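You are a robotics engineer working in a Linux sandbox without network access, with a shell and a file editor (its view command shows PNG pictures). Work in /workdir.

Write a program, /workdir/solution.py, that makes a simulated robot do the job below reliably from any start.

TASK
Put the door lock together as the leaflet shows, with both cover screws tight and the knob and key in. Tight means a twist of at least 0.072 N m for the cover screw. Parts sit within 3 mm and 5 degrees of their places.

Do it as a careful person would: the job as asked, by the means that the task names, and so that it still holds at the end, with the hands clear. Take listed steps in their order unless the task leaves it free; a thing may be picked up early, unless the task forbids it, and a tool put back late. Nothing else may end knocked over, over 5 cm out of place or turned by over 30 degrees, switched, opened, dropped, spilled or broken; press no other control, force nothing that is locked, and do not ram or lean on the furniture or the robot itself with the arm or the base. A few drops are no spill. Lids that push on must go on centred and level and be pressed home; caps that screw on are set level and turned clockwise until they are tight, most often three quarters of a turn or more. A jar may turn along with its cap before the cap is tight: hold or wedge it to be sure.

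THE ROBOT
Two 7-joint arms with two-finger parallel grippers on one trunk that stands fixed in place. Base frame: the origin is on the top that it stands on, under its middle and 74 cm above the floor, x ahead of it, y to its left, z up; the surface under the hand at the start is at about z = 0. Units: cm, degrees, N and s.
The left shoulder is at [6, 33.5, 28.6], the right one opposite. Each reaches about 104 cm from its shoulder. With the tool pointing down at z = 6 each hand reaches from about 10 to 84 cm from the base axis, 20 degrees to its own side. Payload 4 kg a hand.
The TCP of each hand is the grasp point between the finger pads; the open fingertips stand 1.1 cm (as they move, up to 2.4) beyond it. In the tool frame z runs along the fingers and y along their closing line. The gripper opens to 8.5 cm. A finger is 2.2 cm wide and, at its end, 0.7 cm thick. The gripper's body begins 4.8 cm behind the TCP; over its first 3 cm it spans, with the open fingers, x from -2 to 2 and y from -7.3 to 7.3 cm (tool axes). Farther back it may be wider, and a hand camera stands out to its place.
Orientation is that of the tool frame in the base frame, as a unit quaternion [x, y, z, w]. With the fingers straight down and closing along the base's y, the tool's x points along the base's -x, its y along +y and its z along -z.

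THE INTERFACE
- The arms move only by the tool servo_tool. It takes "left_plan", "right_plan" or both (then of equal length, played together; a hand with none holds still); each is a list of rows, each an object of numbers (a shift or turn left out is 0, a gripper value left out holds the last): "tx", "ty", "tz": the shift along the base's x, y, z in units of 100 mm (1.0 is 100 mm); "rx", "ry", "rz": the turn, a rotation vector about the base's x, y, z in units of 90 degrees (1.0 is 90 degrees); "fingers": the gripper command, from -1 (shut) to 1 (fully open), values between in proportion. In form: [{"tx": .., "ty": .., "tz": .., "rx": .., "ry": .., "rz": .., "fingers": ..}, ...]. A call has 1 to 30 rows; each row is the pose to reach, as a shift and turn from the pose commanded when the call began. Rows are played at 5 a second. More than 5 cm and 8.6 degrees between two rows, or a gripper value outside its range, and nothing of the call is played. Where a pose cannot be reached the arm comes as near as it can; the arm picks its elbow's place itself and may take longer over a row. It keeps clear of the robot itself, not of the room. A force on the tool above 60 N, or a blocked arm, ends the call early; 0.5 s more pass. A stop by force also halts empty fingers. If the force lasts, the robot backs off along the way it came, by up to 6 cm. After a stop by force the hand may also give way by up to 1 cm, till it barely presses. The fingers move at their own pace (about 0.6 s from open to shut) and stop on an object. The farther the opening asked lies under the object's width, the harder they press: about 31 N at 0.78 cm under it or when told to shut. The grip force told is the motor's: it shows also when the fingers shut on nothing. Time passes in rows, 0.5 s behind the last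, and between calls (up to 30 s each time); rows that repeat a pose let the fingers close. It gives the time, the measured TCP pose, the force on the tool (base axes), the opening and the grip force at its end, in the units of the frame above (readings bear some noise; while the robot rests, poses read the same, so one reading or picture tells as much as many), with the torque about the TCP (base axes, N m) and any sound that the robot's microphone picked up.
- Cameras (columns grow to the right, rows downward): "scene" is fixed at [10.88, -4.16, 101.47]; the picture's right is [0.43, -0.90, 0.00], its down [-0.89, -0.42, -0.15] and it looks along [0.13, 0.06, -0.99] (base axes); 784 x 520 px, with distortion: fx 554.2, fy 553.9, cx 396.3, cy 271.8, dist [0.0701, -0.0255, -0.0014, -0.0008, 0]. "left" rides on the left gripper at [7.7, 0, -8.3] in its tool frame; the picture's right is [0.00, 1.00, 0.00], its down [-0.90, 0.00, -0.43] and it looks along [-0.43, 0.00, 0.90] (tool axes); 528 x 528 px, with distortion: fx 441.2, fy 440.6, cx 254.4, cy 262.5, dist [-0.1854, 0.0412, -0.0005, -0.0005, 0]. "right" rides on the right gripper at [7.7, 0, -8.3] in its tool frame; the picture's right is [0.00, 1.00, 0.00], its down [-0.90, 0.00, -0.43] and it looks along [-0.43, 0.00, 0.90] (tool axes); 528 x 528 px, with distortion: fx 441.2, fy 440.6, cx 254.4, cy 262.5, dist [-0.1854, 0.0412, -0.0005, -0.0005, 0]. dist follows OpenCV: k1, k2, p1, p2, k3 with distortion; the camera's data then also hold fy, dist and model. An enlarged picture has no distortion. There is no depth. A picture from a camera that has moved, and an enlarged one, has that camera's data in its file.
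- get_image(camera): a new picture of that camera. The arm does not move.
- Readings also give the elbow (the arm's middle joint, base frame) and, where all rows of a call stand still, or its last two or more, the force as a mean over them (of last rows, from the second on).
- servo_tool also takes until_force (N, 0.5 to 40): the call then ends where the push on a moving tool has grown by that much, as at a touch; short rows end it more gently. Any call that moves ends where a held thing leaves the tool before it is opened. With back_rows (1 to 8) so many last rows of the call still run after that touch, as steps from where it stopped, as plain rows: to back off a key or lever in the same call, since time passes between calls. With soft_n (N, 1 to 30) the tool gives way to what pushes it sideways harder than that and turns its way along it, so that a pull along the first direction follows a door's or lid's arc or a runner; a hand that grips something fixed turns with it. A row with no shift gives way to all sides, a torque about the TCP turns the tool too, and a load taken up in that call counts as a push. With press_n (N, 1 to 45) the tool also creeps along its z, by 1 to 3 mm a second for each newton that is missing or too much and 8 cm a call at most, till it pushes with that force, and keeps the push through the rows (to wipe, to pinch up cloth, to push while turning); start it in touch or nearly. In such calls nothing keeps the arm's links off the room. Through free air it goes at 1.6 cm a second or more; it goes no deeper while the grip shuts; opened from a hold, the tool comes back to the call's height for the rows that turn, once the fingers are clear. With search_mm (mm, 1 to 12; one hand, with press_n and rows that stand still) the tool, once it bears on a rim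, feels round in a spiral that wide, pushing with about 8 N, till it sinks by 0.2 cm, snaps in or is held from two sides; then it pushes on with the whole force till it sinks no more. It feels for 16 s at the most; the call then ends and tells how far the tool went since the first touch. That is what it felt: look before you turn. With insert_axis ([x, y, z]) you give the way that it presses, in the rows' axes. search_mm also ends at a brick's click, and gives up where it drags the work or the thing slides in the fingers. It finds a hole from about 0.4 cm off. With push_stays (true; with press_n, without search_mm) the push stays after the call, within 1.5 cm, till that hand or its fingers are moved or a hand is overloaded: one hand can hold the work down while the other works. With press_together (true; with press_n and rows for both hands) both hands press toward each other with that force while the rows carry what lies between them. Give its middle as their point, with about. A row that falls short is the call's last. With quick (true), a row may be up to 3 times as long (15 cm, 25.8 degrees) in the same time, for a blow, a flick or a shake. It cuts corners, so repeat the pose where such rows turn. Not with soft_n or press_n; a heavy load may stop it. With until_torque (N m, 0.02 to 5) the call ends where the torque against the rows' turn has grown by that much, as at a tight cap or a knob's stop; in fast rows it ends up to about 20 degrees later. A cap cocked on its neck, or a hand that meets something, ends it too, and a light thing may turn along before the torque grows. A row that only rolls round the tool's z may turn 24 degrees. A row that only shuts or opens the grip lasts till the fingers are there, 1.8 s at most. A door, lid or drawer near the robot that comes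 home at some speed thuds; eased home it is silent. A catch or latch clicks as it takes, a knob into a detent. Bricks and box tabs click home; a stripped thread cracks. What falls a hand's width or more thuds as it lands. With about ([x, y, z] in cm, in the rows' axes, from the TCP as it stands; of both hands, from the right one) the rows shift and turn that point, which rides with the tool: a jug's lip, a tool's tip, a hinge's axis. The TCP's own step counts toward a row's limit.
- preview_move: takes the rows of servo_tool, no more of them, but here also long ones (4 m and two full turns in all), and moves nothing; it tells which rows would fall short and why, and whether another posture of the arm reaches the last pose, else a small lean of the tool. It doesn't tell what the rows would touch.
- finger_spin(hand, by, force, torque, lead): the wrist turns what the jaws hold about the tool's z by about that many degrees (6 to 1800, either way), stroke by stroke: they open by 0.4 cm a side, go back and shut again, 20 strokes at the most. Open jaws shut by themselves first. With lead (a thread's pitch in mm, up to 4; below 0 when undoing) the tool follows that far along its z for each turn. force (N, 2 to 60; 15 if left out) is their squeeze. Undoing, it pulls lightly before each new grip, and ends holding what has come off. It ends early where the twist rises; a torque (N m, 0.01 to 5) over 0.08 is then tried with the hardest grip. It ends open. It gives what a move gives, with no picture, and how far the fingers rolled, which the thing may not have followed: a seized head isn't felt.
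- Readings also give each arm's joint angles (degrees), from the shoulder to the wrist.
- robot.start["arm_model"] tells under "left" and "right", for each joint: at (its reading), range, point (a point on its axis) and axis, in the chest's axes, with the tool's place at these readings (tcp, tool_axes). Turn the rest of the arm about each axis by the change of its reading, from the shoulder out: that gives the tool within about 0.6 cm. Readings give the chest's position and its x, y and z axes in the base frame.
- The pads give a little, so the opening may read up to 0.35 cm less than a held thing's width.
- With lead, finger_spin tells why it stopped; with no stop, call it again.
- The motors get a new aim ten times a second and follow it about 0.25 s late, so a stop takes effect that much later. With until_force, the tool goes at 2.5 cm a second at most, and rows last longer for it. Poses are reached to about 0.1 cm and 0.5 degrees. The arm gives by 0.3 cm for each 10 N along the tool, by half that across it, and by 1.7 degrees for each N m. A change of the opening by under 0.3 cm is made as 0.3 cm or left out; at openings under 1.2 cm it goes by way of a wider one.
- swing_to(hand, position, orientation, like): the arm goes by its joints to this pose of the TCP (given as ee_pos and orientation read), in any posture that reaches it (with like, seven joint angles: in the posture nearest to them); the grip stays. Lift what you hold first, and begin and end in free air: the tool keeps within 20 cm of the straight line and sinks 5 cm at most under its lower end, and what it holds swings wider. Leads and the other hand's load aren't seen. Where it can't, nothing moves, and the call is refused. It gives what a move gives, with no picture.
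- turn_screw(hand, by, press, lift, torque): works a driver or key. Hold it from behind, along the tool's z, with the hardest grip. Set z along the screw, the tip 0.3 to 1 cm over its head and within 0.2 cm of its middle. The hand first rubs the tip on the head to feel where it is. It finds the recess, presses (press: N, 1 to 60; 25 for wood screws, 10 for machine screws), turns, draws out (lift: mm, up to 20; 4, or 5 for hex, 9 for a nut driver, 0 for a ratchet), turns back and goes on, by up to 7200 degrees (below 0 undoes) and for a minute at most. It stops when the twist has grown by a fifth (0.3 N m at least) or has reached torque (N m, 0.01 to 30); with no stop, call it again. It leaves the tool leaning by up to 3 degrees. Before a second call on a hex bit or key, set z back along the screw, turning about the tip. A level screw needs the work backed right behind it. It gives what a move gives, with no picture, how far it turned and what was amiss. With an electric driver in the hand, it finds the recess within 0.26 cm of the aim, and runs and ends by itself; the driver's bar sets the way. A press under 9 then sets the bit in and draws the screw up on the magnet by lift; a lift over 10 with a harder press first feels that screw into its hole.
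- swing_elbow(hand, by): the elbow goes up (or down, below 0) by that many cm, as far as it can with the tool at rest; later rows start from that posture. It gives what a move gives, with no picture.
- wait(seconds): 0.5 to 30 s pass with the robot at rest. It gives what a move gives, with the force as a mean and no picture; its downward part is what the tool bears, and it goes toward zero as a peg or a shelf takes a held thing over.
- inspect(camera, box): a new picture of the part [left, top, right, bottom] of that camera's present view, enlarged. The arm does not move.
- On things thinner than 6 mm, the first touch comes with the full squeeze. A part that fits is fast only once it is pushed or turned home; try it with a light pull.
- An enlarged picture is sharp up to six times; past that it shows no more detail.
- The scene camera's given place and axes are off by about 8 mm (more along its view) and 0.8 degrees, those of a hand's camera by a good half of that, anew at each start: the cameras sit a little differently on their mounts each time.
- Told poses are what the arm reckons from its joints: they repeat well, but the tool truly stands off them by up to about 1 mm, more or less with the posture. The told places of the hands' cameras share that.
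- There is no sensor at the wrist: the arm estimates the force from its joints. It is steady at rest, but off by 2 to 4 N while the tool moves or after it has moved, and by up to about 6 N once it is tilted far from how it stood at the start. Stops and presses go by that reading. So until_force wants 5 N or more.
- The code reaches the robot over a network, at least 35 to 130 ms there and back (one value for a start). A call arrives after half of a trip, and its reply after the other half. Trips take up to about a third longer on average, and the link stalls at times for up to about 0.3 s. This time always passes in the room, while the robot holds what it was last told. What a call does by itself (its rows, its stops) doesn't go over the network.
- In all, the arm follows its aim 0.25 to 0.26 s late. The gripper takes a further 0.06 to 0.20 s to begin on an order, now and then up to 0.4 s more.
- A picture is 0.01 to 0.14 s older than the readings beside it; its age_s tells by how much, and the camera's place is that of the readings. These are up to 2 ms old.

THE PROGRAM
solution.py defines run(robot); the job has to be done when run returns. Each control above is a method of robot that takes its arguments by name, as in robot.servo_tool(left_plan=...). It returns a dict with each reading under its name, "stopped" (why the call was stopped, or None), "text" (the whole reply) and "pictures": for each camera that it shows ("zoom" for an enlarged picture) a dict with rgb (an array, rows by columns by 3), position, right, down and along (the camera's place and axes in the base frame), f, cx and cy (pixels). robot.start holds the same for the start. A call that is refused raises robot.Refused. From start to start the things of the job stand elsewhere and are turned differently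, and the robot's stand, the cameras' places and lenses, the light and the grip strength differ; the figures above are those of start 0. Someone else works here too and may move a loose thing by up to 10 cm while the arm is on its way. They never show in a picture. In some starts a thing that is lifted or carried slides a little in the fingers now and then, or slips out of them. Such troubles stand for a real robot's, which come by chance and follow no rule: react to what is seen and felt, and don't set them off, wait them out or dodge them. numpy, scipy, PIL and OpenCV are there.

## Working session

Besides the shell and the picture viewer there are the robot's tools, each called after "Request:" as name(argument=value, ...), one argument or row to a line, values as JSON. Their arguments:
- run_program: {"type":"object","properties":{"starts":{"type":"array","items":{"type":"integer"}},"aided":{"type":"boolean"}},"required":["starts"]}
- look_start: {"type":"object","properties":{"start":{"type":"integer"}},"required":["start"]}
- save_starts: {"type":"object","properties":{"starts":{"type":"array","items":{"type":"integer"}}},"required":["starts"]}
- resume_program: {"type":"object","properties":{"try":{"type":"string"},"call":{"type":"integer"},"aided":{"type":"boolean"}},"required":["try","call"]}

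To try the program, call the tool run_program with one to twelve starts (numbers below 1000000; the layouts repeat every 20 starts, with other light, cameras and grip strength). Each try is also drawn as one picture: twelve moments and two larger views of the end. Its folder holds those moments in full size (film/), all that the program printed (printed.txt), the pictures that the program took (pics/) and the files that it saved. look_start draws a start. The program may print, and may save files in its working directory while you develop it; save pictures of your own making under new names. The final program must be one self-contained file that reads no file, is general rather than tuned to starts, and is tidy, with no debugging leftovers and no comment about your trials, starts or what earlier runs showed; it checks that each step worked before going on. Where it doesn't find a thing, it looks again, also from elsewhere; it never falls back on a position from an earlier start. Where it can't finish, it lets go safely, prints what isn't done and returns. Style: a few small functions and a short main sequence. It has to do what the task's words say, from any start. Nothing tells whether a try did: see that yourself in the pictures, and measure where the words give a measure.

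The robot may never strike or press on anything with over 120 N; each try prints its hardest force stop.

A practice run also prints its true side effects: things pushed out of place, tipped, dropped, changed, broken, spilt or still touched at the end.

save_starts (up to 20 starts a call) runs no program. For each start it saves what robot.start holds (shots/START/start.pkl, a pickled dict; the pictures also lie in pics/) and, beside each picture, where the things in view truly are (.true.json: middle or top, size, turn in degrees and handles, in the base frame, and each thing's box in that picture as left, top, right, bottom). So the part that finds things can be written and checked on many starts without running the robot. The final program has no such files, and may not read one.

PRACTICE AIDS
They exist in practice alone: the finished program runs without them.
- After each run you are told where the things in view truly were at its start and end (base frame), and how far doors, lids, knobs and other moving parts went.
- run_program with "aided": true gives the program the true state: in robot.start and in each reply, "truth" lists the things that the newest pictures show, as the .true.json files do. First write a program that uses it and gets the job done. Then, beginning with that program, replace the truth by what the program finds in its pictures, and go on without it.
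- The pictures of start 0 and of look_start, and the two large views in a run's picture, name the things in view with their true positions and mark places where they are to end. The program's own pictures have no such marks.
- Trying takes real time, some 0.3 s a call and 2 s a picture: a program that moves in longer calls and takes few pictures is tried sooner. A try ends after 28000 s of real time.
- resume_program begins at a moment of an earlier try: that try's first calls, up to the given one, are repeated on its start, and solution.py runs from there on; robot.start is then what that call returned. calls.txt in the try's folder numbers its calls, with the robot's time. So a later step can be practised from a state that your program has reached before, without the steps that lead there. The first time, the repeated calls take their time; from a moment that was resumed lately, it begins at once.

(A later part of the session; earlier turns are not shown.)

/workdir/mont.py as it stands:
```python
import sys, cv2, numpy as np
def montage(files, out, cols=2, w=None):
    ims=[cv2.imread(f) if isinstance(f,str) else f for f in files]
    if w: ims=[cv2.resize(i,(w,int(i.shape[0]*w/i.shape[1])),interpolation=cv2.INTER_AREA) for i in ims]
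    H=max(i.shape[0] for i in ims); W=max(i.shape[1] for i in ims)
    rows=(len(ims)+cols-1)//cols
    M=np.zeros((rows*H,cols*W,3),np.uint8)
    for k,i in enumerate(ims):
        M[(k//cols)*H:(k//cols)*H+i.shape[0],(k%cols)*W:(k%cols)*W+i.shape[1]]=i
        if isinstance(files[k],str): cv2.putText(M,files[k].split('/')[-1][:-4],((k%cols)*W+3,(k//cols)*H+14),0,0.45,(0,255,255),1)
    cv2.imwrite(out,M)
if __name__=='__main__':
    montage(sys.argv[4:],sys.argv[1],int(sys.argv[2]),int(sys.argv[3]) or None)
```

View /workdir/runs/069_start124/film.png

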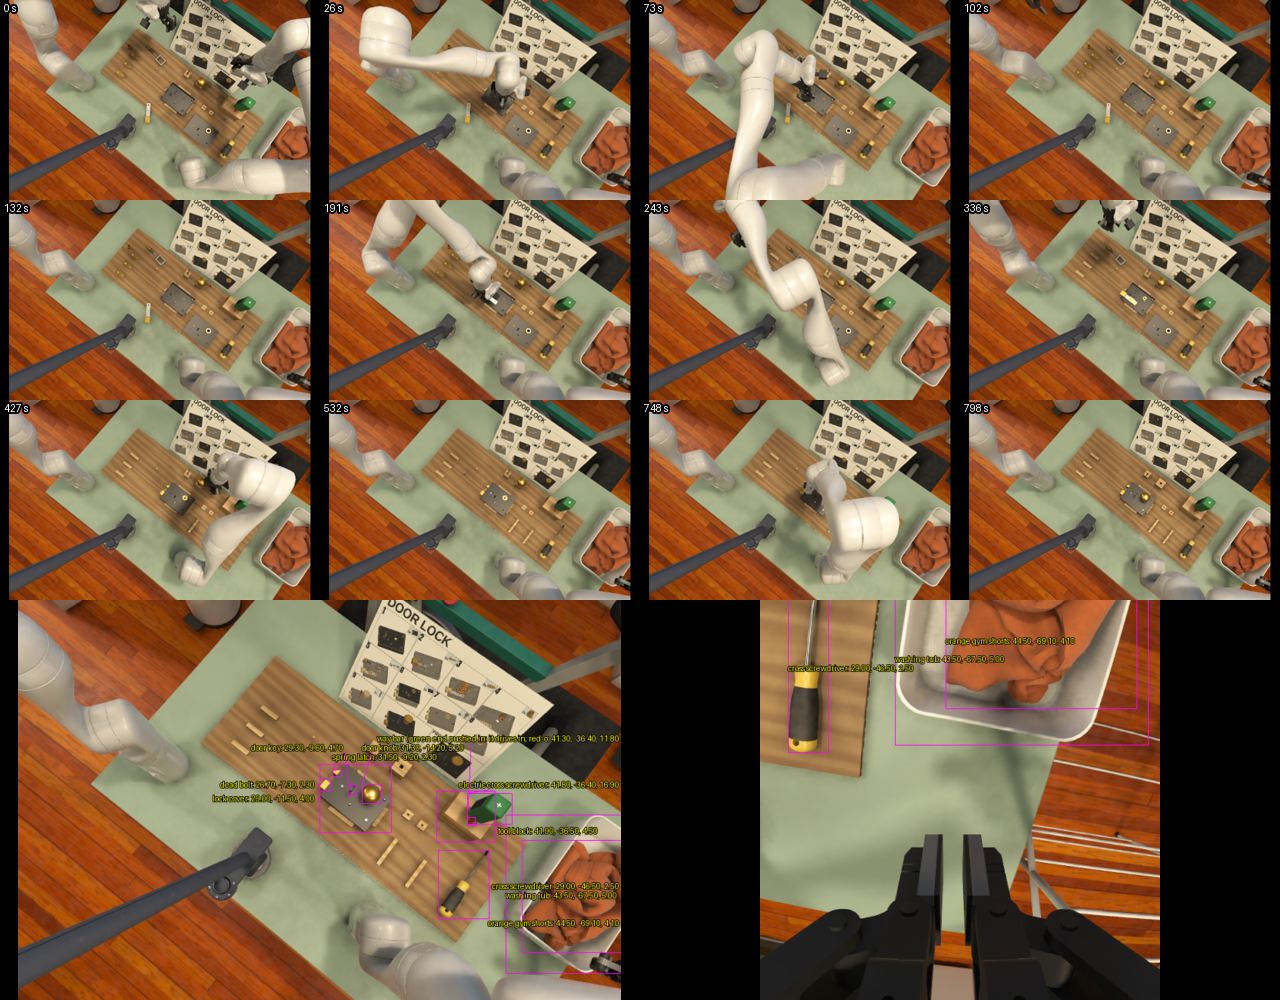

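```bash
cd /workdir && f=""; for s in 124 125; do f="$f $(ls runs/069_start$s/pics/*_zoom.png | tail -4) $(ls runs/069_start$s/pics/*_right.png | tail -4)"; done; timeout 60 python3 mont.py tmp/m.png 4 380 $f; f=""; for s in 122 123 124 125 126 127 128 129 130 131 132; do f="$f $(ls runs/069_start$s/pics/*_right.png | tail -1)"; done; timeout 60 python3 mont.py tmp/m2.png 4 400 $f; for s in 122 123 124 125 126 127 128 129 130 131 132; do echo "$s turn_screw: $(grep -c turn_screw runs/069_start$s/calls.txt)"; done
```

```text
122 turn_screw: 2
123 turn_screw: 2
124 turn_screw: 2
125 turn_screw: 2
126 turn_screw: 2
127 turn_screw: 2
128 turn_screw: 2
129 turn_screw: 2
130 turn_screw: 2
131 turn_screw: 2
132 turn_screw: 2
```

View /workdir/tmp/m.png

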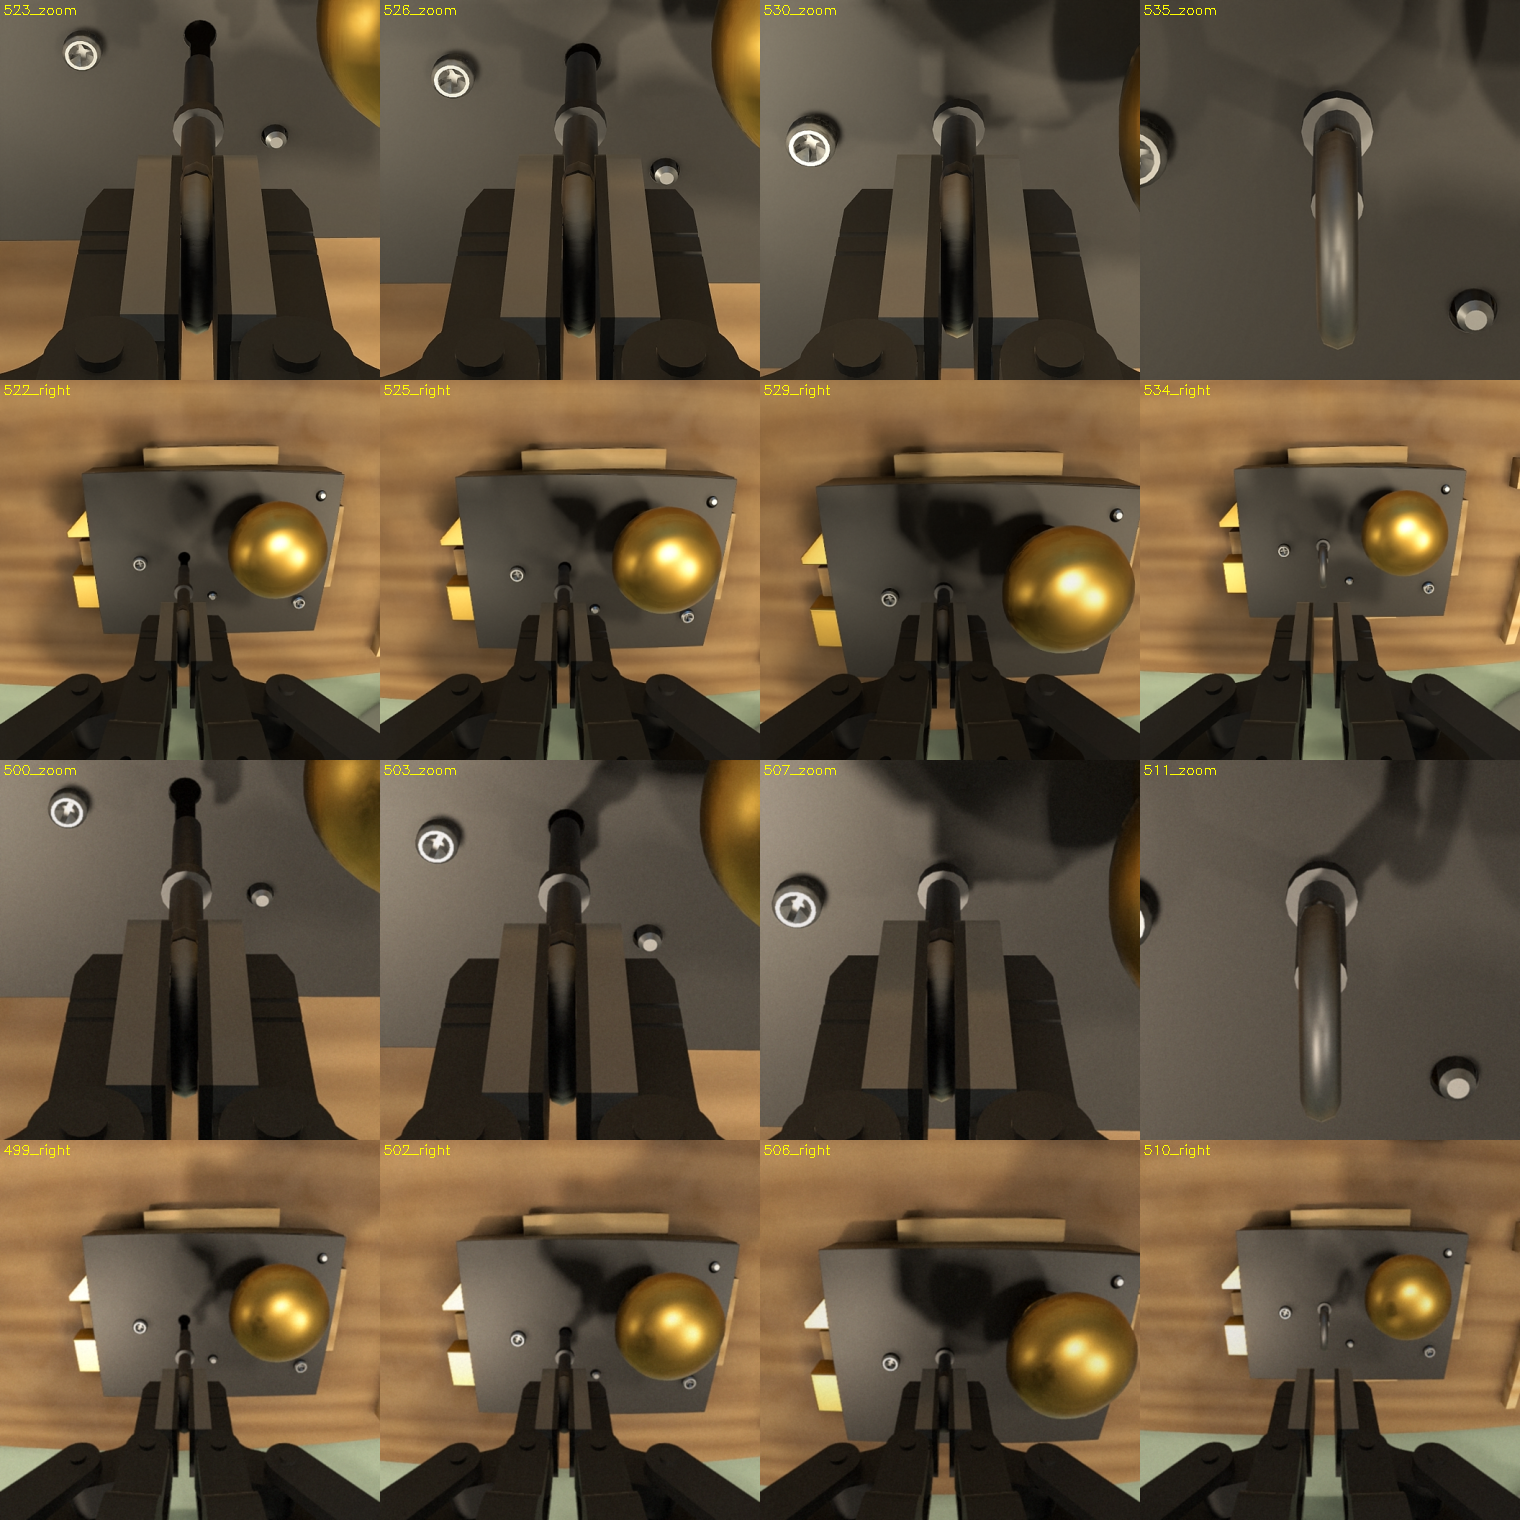

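View /workdir/tmp/m2.png

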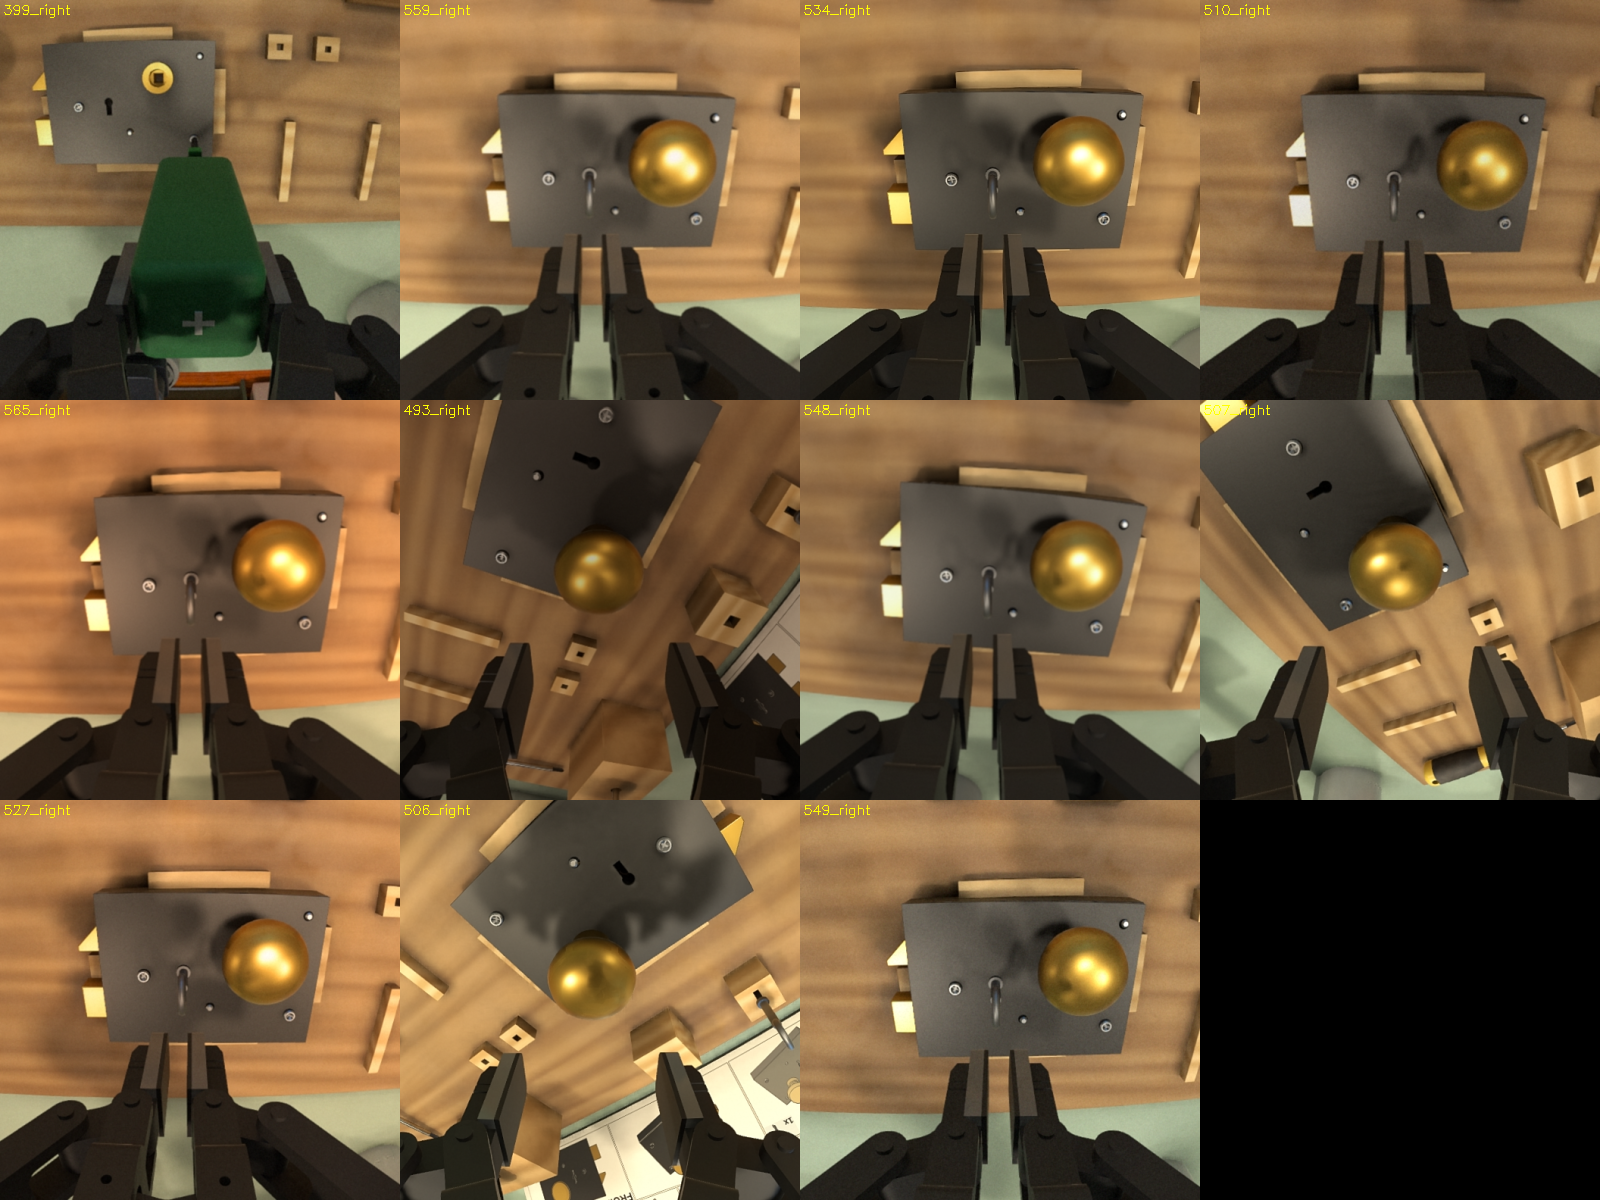

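```bash
cd /workdir && cat dev/j_steps.py dev/z_main.py
```

```text
# ---------------------------------------------------------------- the steps of the job

SCREW_LENGTH, DRIVEN_TIP = 2.2, 3.12


def places_around(bench, spot, turn=0):
    """Where to look from for a part last seen at this spot, with another order for each turn."""
    near = spot[:2] + np.roll([(0, 0), *circle(0, 0, 6, 3)], -turn, axis=0)
    return [*near[:3], bench.case.middle[:2], *np.roll(LOOKOUTS, -turn, axis=0)]


def in_holder(bench, part):
    """The part's pose in its holder, in the case's frame."""
    return inv(bench.case.pose) @ bench.board.pose @ part.home


def put_away(bench, part):
    seat, part.seat = part.seat, in_holder(bench, part)
    fit(bench, part)
    part.seat = seat
    part.hand_to(bench.board)


def clear_around(bench, part, reach):
    """Puts the knob, which topples at a touch, in its holder if it is within reach of the part. Tells if it did."""
    knob = bench.parts["knob"]
    if (part is knob or knob.frame is None or norm((part.skin - knob.middle)[:, :2]).min() > reach
            or any(norm((place - knob.pose)[:3, 3]) < 1 for place in bench.places_of(knob))):
        return False
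    put_away(bench, knob)
    return True


def take(bench, part):
    """Finds the part and picks it up; returns the move that it is picked up for."""
    lookouts = LOOKOUTS
    for attempt in range(12):
        if part.frame is None:
            look_for(bench, part, lookouts)
        lookouts = places_around(bench, part.middle, attempt)
        move = next_move(bench, part)
        if clear_around(bench, part, 6.5 if move and attempt < 3 else 11):
            continue
        if not move:
            if part.name.startswith("lever") and (move := next_drag(bench, part)):
                drag(bench, part, move)
            part.frame = None
            continue
        bench.work_with(move.hand)
        if part.hides_lock:
            bench.travel(move.hand, raised(bench.case.pose @ move.goal @ inv(part.pose) @ move.tool(part.pose), 2))
            register(bench, move.hand)
        if pick(bench, part, move):
            return move
    raise Unfinished(f"the {part.name} could not be picked up")


def find_fallen(bench, hand):
    """Finds the part that has left the hand: in its seat, if it fell there, or else wherever it lies."""
    part, seat = hand.load, bench.case.pose @ hand.load.seat
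    spot, over_seat = part.middle, norm((part.pose - seat)[:2, 3]) < 2
    let_go(bench, hand, hand.hold.width + ROOM_TO_GRIP, 2)
    part.frame = None
    if over_seat:
        part.pose = look_closely(bench, hand, part, seat)
    if part.frame is None:
        look_for(bench, part, places_around(bench, spot))


def find_square(bench, hand):
    """Measures, over the bare board, how the square spindle of the held knob is turned."""
    knob = hand.load
    for x, y in ((0, 14), (-4, 20), (4, 12)):
        goal = best_goal(bench, hand, [pose((x, y, 4), yaw) for yaw in range(0, 360, 30)])
        bench.bring(hand, tool_for(bench, hand, goal))
        measure(bench, hand)
        turn, share = spindle_turn(knob, View(hand.picture(carry(knob.pose, spindle_shape().skin), 0.6), hand.mount), 0)
        knob.pose = knob.pose @ pose(yaw=turn)
        if share > CLEARLY_SEEN:
            return


def check_seat(bench, hand, part):
    """Looks where the part lies that has just been let go; if it is not clearly in its seat, looks again."""
    expected = inv(bench.case.pose) @ part.pose
    register(bench, hand)
    part.pose, share = examine(bench, hand, part, bench.case.pose @ expected, 0.5)
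    if share < SEEN or not is_at(bench, part, part.seat):
        part.frame = None
        part.pose = look_closely(bench, hand, part, bench.case.pose @ expected)


def is_askew(bench, part):
    """Whether the part is a lever that lies turned on its pin."""
    return (part.frame is not None and is_on_pin(bench, part, part.pose)
            and part.turn_between(bench.case.pose @ part.seat, part.pose) > 2.5)


def straighten(bench, lever):
    """Lowers the fingers beside a lever that lies askew, narrows them in line with its seat, and looks again."""
    halfway = lever.seat @ pose(yaw=heading((inv(bench.case.pose @ lever.seat) @ lever.pose)[:, 0]) / 2)
    holds = [Hold((0, y, 0.15), 2.2, 0.22, leans=(0, 10, -10), rough=rank) for rank, y in enumerate((2.8, 2.3))]
    if move := plan(bench, lever, bench.case.pose @ halfway, [(0, lever.seat)], holds):
        bench.work_with(hand := move.hand)
        bench.travel(hand, raised(move.tool(bench.case.pose @ halfway), 4), move.opening)
        register(bench, hand)
        hand.move(raised(move.tool(bench.case.pose @ halfway), 2), step=1.0)
        if reach_down(hand, move.tool(bench.case.pose @ halfway), 0, 0.15):
            hand.move(move.tool(bench.case.pose @ lever.seat))
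            hand.set_opening(move.hold.width + 0.1)
        let_go(bench, hand, move.opening, 6)
        check_seat(bench, hand, lever)


def deliver(bench, move):
    """Brings the held part to its seat. If it does not go in, it is laid back, to be taken in another way."""
    hand, part = move.hand, move.hand.load
    origin, grip = inv(bench.case.pose) @ part.pose, hand.pose
    try:
        if part.name == "knob":
            find_square(bench, hand)
        place(bench, hand, part.goals())
        check_seat(bench, hand, part)
    except Unfinished:
        part.missed.append((hand, move.hold, grip))
        set_down(bench, hand, origin)


def fit(bench, part):
    """Brings a part to its seat, by way of a new grip if need be, and sees that it lies there."""
    for _ in range(10):
        move = take(bench, part)
        try:
            if norm((move.goal - part.seat)[:2, 3]) > 1:
                set_down(bench, move.hand, move.goal)
            else:
                deliver(bench, move)
        except Dropped:
            find_fallen(bench, move.hand)
        if part.frame is None:
            look_for(bench, part, places_around(bench, carry(bench.case.pose @ part.seat, part.shape.middle)))
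        for _ in range(3):
            if is_askew(bench, part):
                straighten(bench, part)
        if part.frame is not None and is_at(bench, part, part.seat):
            part.holder, part.frame = bench.case, part.seat
            return
    raise Unfinished(f"the {part.name} could not be fitted")


def tighten(bench, hand, screw):
    """Runs a screw down with the driver in the hand. Tells whether the clutch let go with the head on the cover."""
    head = best_goal(bench, hand, [screw.seat @ pose((0, 0, SCREW_LENGTH), yaw) for yaw in range(0, 360, 20)])
    for _ in range(4):
        line_up(bench, hand, head, 0, 0, 0.6)
        tight = hand.run_driver()
        measure(bench, hand)
        down = (inv(bench.case.pose) @ hand.load.pose)[2, 3] < DRIVEN_TIP
        hand.move(raised(hand.pose, 2.5), step=1.0)
        if tight and down:
            return True
    return False


def drive_screws(bench):
    """Takes the driver, tightens both screws and puts it back. If it slips, it is stood in its block to start anew."""
    driver, loose = bench.parts["driver"], [bench.parts["screw 1"], bench.parts["screw 2"]]
    for attempt in range(4):
        hand = take(bench, driver).hand
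        if attempt == 0:
            stood = inv(bench.board.pose) @ driver.pose
            driver.home = stood @ pose(yaw=-wrap(heading(stood[:, 0]), 90))
        try:
            while loose and tighten(bench, hand, loose[0]):
                del loose[0]
            place(bench, hand, [in_holder(bench, driver)])
            break
        except Dropped:
            find_fallen(bench, hand)
            if not is_at(bench, driver, in_holder(bench, driver)):
                put_away(bench, driver)
    if loose:
        raise Unfinished(f"{loose[0].name} is not tight")


def look_around(bench):
    find_case(bench)
    for hand in bench.hands:
        calibrate(bench, hand)
    bench.parts["knob"].frame = None
    survey(bench)


def put_cover_on(bench):
    fit(bench, bench.parts["cover"])
    bench.landmark = bench.parts["cover"]


def job(bench):
    """The steps in the leaflet's order: what is to be done, and the function that does it."""
    def fitting(*names):
        return [(name, functools.partial(fit, bench, bench.parts[name])) for name in names]

    return [("finding the parts", functools.partial(look_around, bench)),
            *fitting("dead bolt", "lever 1", "lever 2", "lever 3", "follower", "latch"),
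            ("cover", functools.partial(put_cover_on, bench)), *fitting("screw 1", "screw 2"),
            ("tightening", functools.partial(drive_screws, bench)), *fitting("knob", "key")]


def withdraw(bench):
    """Lays down what a hand still holds, and takes both hands away from the work."""
    for hand in bench.hands:
        with contextlib.suppress(Dropped):
            if hand.load:
                hand.creep([raised(hand.pose, bench.board.pose[2, 3] - hand.load.skin[:, 2].min() - BOARD_TOP)])
        if hand.load:
            let_go(bench, hand, hand.opening + ROOM_TO_GRIP, 5)
    for hand in bench.hands:
        bench.park(hand)


def run(robot):
    bench = Bench(robot)
    steps = job(bench)
    try:
        while steps:
            steps[0][1]()
            del steps[0]
        print("The lock is put together.")
    except (Unfinished, Dropped, robot.Refused) as trouble:
        print(f"Stopped: {trouble}. Not done: {', '.join(name for name, _ in steps)}.")
    withdraw(bench)
```

```bash
cd /workdir && grep -h -i "turn_screw\|N m\|twist" runs/06[0-5]*/printed.txt runs/05*/printed.txt 2>/dev/null | cut -c1-330 | head -12; ls runs/069_start128/pics | tail -24
```

```text
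518_right.json
518_right.png
519_zoom.json
519_zoom.png
524_zoom.json
524_zoom.png
526_zoom.json
526_zoom.png
532_right.json
532_right.png
533_zoom.json
533_zoom.png
535_right.json
535_right.png
536_zoom.json
536_zoom.png
543_right.json
543_right.png
544_zoom.json
544_zoom.png
548_right.json
548_right.png
549_zoom.json
549_zoom.png
```

```bash
cd /workdir && cat dev/i_moves.py; grep -n "def run_driver" -A16 dev/d_arm.py; grep -n "def is_at" -A14 dev/*.py; grep -n '"key"' dev/[a-z]_*.py | cut -c1-220
```

```text
# ---------------------------------------------------------------- picking and placing

HELD = (0.15, 0.06, 0.04, 1, 2, 1.5)
SLIPPED = (0.3, 0.1, 0.3, 6, 8, 3)
FACE_ON = (0.1, 0.1, 0.02, 0.3, 0.3, 3)


def reach_down(hand, grip, beyond, short):
    """Lowers the open fingers to the grip, or up to beyond it, and tells whether they are at most short of it."""
    for _ in range(2):
        hand.creep([raised(grip, -beyond)])
        if hand.pose[2, 3] < grip[2, 3] + short:
            return True
    return False


def approach(bench, part, move):
    """Brings the open fingers by sight just above the part: how far above its grip, or None if that fails.
    For a rough hold from the side it does not matter how the part is rolled about its axis."""
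    hand, grip = move.hand, move.tool(part.pose)
    clear = part.skin[:, 2].max() - carry(grip, gripper_shape(round(move.opening, 1)).skin)[:, 2].min() + 0.8
    if not bench.travel(hand, raised(grip, clear + 5), move.opening):
        return None
    for slack in (2.0, 0.5):
        before = part.pose
        part.pose, _ = examine(bench, hand, part, before, slack, GLIMPSED)
        if part.frame is not None and move.hold.rough and move.hold.axis == 2:
            part.pose = part.pose @ pose(yaw=heading((inv(part.pose) @ before)[:, 0]))
        if part.frame is None or part.has_left(before):
            return None
        hand.move(raised(move.tool(part.pose), clear), step=1.5)
    return clear


def pick(bench, part, move):
    """Takes hold of the part and tells whether that worked. How high a small part lies in the fingers is told
    by where their tips meet the ground."""
    hand, hold, expected = move.hand, move.hold, part.pose
    if clear := approach(bench, part, move):
        grip = move.tool(part.pose)
        if reach_down(hand, grip, 0.3 * hold.low, 0.3 if part.tiny else 0.2):
            felt = raised(part.pose, max((hand.pose - grip)[2, 3] + 0.04, -0.1) if part.tiny else 0)
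            hand.set_opening(0)
            if hold.fits(hand.opening):
                hand.load, hand.hold, part.holder, part.pose = part, hold, hand, felt
                part.frame = shift(y=-carry(part.frame, hold.pinch)[1]) @ part.frame
                return True
        let_go(bench, hand, move.opening, clear)
    if part.frame is None or not part.has_left(expected):
        part.missed.append((hand, hold, move.tool(expected)))
    return False


def drag(bench, part, move):
    """Presses the fingertips on the part and draws it along to the move's goal."""
    hand, step = move.hand, (bench.case.pose @ move.goal - part.pose)[:2, 3]
    bench.work_with(hand)
    part.missed.append((hand, move.hold, move.tool(part.pose)))
    if bench.travel(hand, raised(move.tool(part.pose), 6), 4.0):
        part.pose, _ = examine(bench, hand, part, part.pose, 1.0, GLIMPSED)
        if part.frame is not None:
            hand.set_opening(0)
            hand.move(raised(move.tool(part.pose), 2.5), step=1.5)
            hand.creep([raised(move.tool(part.pose), -0.6)])
            hand.play([hand.pose] * 4 + hand.way(hand.pose, shift(*1.3 * step) @ hand.pose, 0.2), press_n=5)
            hand.move(raised(hand.pose, 4), step=1.0)


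def let_go(bench, hand, opening, rise):
    if hand.load:
        hand.load.hand_to(bench.board)
        hand.load = None
    hand.set_opening(opening)
    hand.move(raised(hand.pose, rise), step=1.0)


def fit_in_fingers(hand, view):
    """The pose of the held part, which may have slid or tipped in the fingers, and the share of edges met."""
    def worth(fit):
        return fit[1] - min(0.1, 0.3 * norm(carry(fit[0] - part.pose, part.shape.skin)).max())

    part = hand.load
    if part.tiny:
        return locate_face_on(part.shape, view, part.pose, 0.5, range(-9, 10, 3), FACE_ON)
    pivot = hand.pose @ shift(*carry(part.frame, hand.hold.pinch))
    freedom = np.array([1, 1, 1, 1, 1, 1 if part.period == 360 else 0.05])
    best = best_fit(refine(part.shape, view, part.pose, HELD * freedom, reach, pivot) for reach in (0.12, 0.3))
    gaze = view.camera[:3, 2]
    nudges = [shift(*depth * gaze) for depth in (-0.4, 0, 0.4)]
    slides = [pivot @ motion(slide) @ inv(pivot) for slide in itertools.product(
        (-0.3, 0, 0.3), [0], (0, 0.4), (-12, 0, 12) if part.period == 360 else [0], (-10, 0, 10), [0])]
    for changes, good_enough, gain in ((nudges, 0.85, 0.05), (slides, 0.7, 0.08)):
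        if best[1] < good_enough:
            moved = max((refine(part.shape, view, change @ best[0], SLIPPED * freedom, 0.3, pivot)
                         for change in changes), key=worth)
            best = moved if worth(moved) > worth(best) + gain else best
    return best


def spindle_turn(knob, view, handicap):
    """How far the square spindle of the held knob is turned, and how clearly that is seen, less the handicap for
    each degree. Unless it is seen well, it counts as not turned."""
    fits = [locate(spindle_shape(), view, [knob.pose], 0.5, range(turn, turn + 15, 3), LYING)
            for turn in range(0, 90, 15)]
    turns = [(wrap(heading((inv(knob.pose) @ found)[:, 0]), 90), share) for found, share in fits]
    return best_fit([(0, 0.58), *((turn, share - handicap * abs(turn)) for turn, share in turns)])


def measure(bench, hand):
    """Measures the lock and the held part from the same place."""
    part = hand.load
    if not part.hides_lock:
        register(bench, hand)
    picture = hand.picture(part.skin, 0.8)
    found, share = fit_in_fingers(hand, View(picture, hand.mount, bench.screens(None if part.tiny else hand)))
    if share > 0.4:
        part.pose = found
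    if part.name == "knob" and (part.pose - bench.case.pose)[2, 3] > 3.3:
        part.pose = part.pose @ pose(yaw=spindle_turn(part, View(picture, hand.mount), 0.006)[0])


def tool_for(bench, hand, goal, *offset):
    """The tool's pose that has its load at this offset from a goal."""
    return bench.case.pose @ shift(*offset) @ goal @ inv(hand.load.frame)


def best_goal(bench, hand, goals):
    """The goal to which the hand brings its load most easily."""
    def cost(goal):
        tool = tool_for(bench, hand, goal)
        room = room_at(bench, hand.load, hand.hold, tool, hand.opening + ROOM_TO_LET_GO)
        return effort(hand, tool) + norm(as_six(inv(hand.pose) @ tool)[3:]) / 600 - 3 * min(room, 0.3)

    return min(goals, key=cost)


def line_up(bench, hand, goal, x, y, height):
    """Brings the load by sight to this offset from the goal."""
    for _ in range(3):
        bench.bring(hand, tool_for(bench, hand, goal, x, y, height + 1.5))
        measure(bench, hand)
        if hand.is_at(tool_for(bench, hand, goal, x, y, height + 1.5)):
            break
    hand.move(tool_for(bench, hand, goal, x, y, height), step=0.5)
    measure(bench, hand)
    hand.move(tool_for(bench, hand, goal, x, y, height), step=0.5)


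def is_at(bench, part, goal):
    """Whether the part is at this pose (case frame)."""
    goal = bench.case.pose @ goal
    off = part.middle - carry(goal, part.shape.middle)
    return norm(off[:2]) < part.play[0] and abs(off[2]) < part.play[1] and part.turn_between(goal, part.pose) < 3.5


def height_over(bench, hand, goal):
    return (hand.pose - tool_for(bench, hand, goal))[2, 3]


def tap_around(bench, hand, goal, radius):
    """Taps the load down at spots around the goal, farther out along the camera's line of sight, till it goes in.
    The last tap is where it went deepest."""
    best, lowest = np.zeros(2), height_over(bench, hand, goal)
    gaze = (inv(bench.case.pose) @ hand.pose @ hand.eye)[:2, 2]
    ring = circle(0, 0, radius, 7)[[0, 3, 6, 2, 5, 1, 4]] @ (np.eye(2) + np.outer(gaze, gaze))
    for tap in [(0, 0), *ring, (0, 0)]:
        height, spot = height_over(bench, hand, goal), best + tap
        if height < 0.14:
            break
        hand.creep([tool_for(bench, hand, goal, *spot, height + 0.3)], force=10)
        hand.creep([tool_for(bench, hand, goal, *spot, -0.15)])
        if height_over(bench, hand, goal) < lowest - 0.15:
            best, lowest = spot, height_over(bench, hand, goal)


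def lower(bench, hand, goal, radius):
    """Lowers the load to the goal, and searches within radius for the way in where it meets something."""
    hand.creep([tool_for(bench, hand, goal, *offset) for offset in [*hand.load.way_in, (0, 0, -0.1)]])
    if not hand.load.hides_lock:
        return tap_around(bench, hand, goal, radius)
    for _ in range(3):
        if height_over(bench, hand, goal) > 0.03:
            hand.feel_in()


def entry_height(bench, part, goal, x=0.0, y=0.0, lowest=0.0):
    """How high over a goal, at this offset, the part is clear of everything."""
    return next((height for height in np.arange(lowest + 0.3, 9, 0.1)
                 if bench.clearance(part.shape, bench.case.pose @ shift(x, y, height) @ goal, [part]) > 0.2), 9)


def set_down(bench, hand, goal):
    """Lays the held part down where no fit is needed."""
    part = hand.load
    entry = entry_height(bench, part, goal)
    bench.bring(hand, tool_for(bench, hand, goal, 0, 0, entry + 1.2))
    hand.creep([tool_for(bench, hand, goal, 0, 0, -0.3 if hand.hold.rough else -0.05)])
    let_go(bench, hand, hand.opening + ROOM_TO_GRIP, entry + 5.5)
    part.pose = bench.rested(part, part.pose)


def place(bench, hand, goals):
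    """Brings the held part to one of the goals and lets go. A key that is almost home is not drawn out for the next
    try, since its bit may catch under the cover."""
    part, almost_home = hand.load, False
    goal, (x, y, lowest) = best_goal(bench, hand, goals), [*part.way_in, (0, 0, 0)][0]
    entry = entry_height(bench, part, goal, x, y, lowest)
    for radius in (0.12, 0.2, 0.09, 0.16):
        if not almost_home:
            line_up(bench, hand, goal, x, y, entry)
        room = bench.clearance(gripper_shape(round(hand.opening, 1)), tool_for(bench, hand, goal), [part])
        if room < (-0.1 if part.tiny else -0.2):
            raise Unfinished(f"the {part.name} sits badly in the fingers")
        lower(bench, hand, goal, radius)
        measure(bench, hand)
        short = 0.15 if part.hides_lock or part.tiny else 0.25
        if is_at(bench, part, goal) and height_over(bench, hand, goal) < short:
            let_go(bench, hand, hand.hold.width + ROOM_TO_LET_GO, entry + 4)
            part.pose = bench.rested(part, part.pose)
            return
        almost_home = part.name == "key" and height_over(bench, hand, goal) < 0.6
        hand.move(raised(hand.pose, 0.3 if almost_home else entry - height_over(bench, hand, goal)), step=0.5)
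    raise Unfinished(f"the {part.name} does not go in")
170:    def run_driver(self):
171-        """Runs the driver in the hand on the screw under its tip and tells whether it ended with the screw tight."""
172-        self.reading = self.robot.turn_screw(hand=self.side, by=3600, press=10, lift=4, torque=0.12)
173-        return "twist has grown" in (self.reading["stopped"] or "")
174-
175-    def aiming_at(self, point, distance, yaw, pitch=0.0):
176-        """The tool's pose that has the point in the middle of the camera's view."""
177-        turned = pose(yaw=yaw, pitch=pitch) @ DOWN
178-        return shift(*(point - carry(turned @ self.eye, (0, 0, distance)))) @ turned
179-
180-    def picture(self, points=None, margin=0.0):
181-        """A picture from the hand's camera, enlarged around the points (base frame) if there are any."""
182-        if points is None:
183-            return self.robot.get_image(camera=self.side)["pictures"][self.side]
184-        in_camera = carry(inv(self.pose @ self.eye), points)
185-        pixels = np.clip(self.lens.project(in_camera), 0, self.lens.size)
186-        low, high = pixels.min(axis=0), pixels.max(axis=0)
dev/d_arm.py:154:    def is_at(self, target):
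dev/d_arm.py-155-        off = as_six(inv(target) @ self.pose)
dev/d_arm.py-156-        return norm(off[:3]) < 0.5 and norm(off[3:]) < 3
dev/d_arm.py-157-
dev/d_arm.py-158-    def creep(self, targets, force=6.0):
dev/d_arm.py-159-        """Goes slowly through the targets and tells whether it got there without meeting anything."""
dev/d_arm.py-160-        legs = itertools.pairwise([self.pose, *targets])
dev/d_arm.py-161-        return self.play([tool for start, end in legs for tool in self.way(start, end, 0.25)], until_force=force)
dev/d_arm.py-162-
dev/d_arm.py-163-    def feel_in(self):
dev/d_arm.py-164-        """Feels around for the way in under the load, and presses the load down till it sinks no more."""
dev/d_arm.py-165-        self.play([self.pose] * 3, press_n=8, search_mm=2, insert_axis=[0.0, 0.0, -1.0])
dev/d_arm.py-166-
dev/d_arm.py-167-    def set_opening(self, opening):
dev/d_arm.py-168-        self.play([self.pose], opening)
--
dev/i_moves.py:151:def is_at(bench, part, goal):
dev/i_moves.py-152-    """Whether the part is at this pose (case frame)."""
dev/i_moves.py-153-    goal = bench.case.pose @ goal
dev/i_moves.py-154-    off = part.middle - carry(goal, part.shape.middle)
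dev/i_moves.py-155-    return norm(off[:2]) < part.play[0] and abs(off[2]) < part.play[1] and part.turn_between(goal, part.pose) < 3.5
dev/i_moves.py-156-
dev/i_moves.py-157-
dev/i_moves.py-158-def height_over(bench, hand, goal):
dev/i_moves.py-159-    return (hand.pose - tool_for(bench, hand, goal))[2, 3]
dev/i_moves.py-160-
dev/i_moves.py-161-
dev/i_moves.py-162-def tap_around(bench, hand, goal, radius):
dev/i_moves.py-163-    """Taps the load down at spots around the goal, farther out along the camera's line of sight, till it goes in.
dev/i_moves.py-164-    The last tap is where it went deepest."""
dev/i_moves.py-165-    best, lowest = np.zeros(2), height_over(bench, hand, goal)
dev/e_parts.py:174:              Part("key", key_shape(), shift(*KEYHOLE, 0.05),
dev/g_finding.py:127:            return (side_of_bit(view, found) if part.name == "key" else found), share
dev/g_finding.py:205:    if part.name == "key":
dev/g_finding.py:224:    found += [caught_in(view, part, place) for place in bench.places_of(part) if astray and part.name == "key"]
dev/i_moves.py:223:        almost_home = part.name == "key" and height_over(bench, hand, goal) < 0.6
dev/j_steps.py:209:            ("tightening", functools.partial(drive_screws, bench)), *fitting("knob", "key")]
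```

```bash
cd /workdir && p=runs/069_start128/pics; timeout 60 python3 mont.py tmp/m.png 4 400 $p/519_zoom.png $p/524_zoom.png $p/526_zoom.png $p/533_zoom.png $p/536_zoom.png $p/544_zoom.png $p/549_zoom.png $p/548_right.png; grep -il "clutch" runs/*/printed.txt | tail -3; grep -hi "clutch" runs/*/printed.txt | cut -c1-400 | sort | uniq -c | sort -rn | head -5
```

```text
(no output)
```

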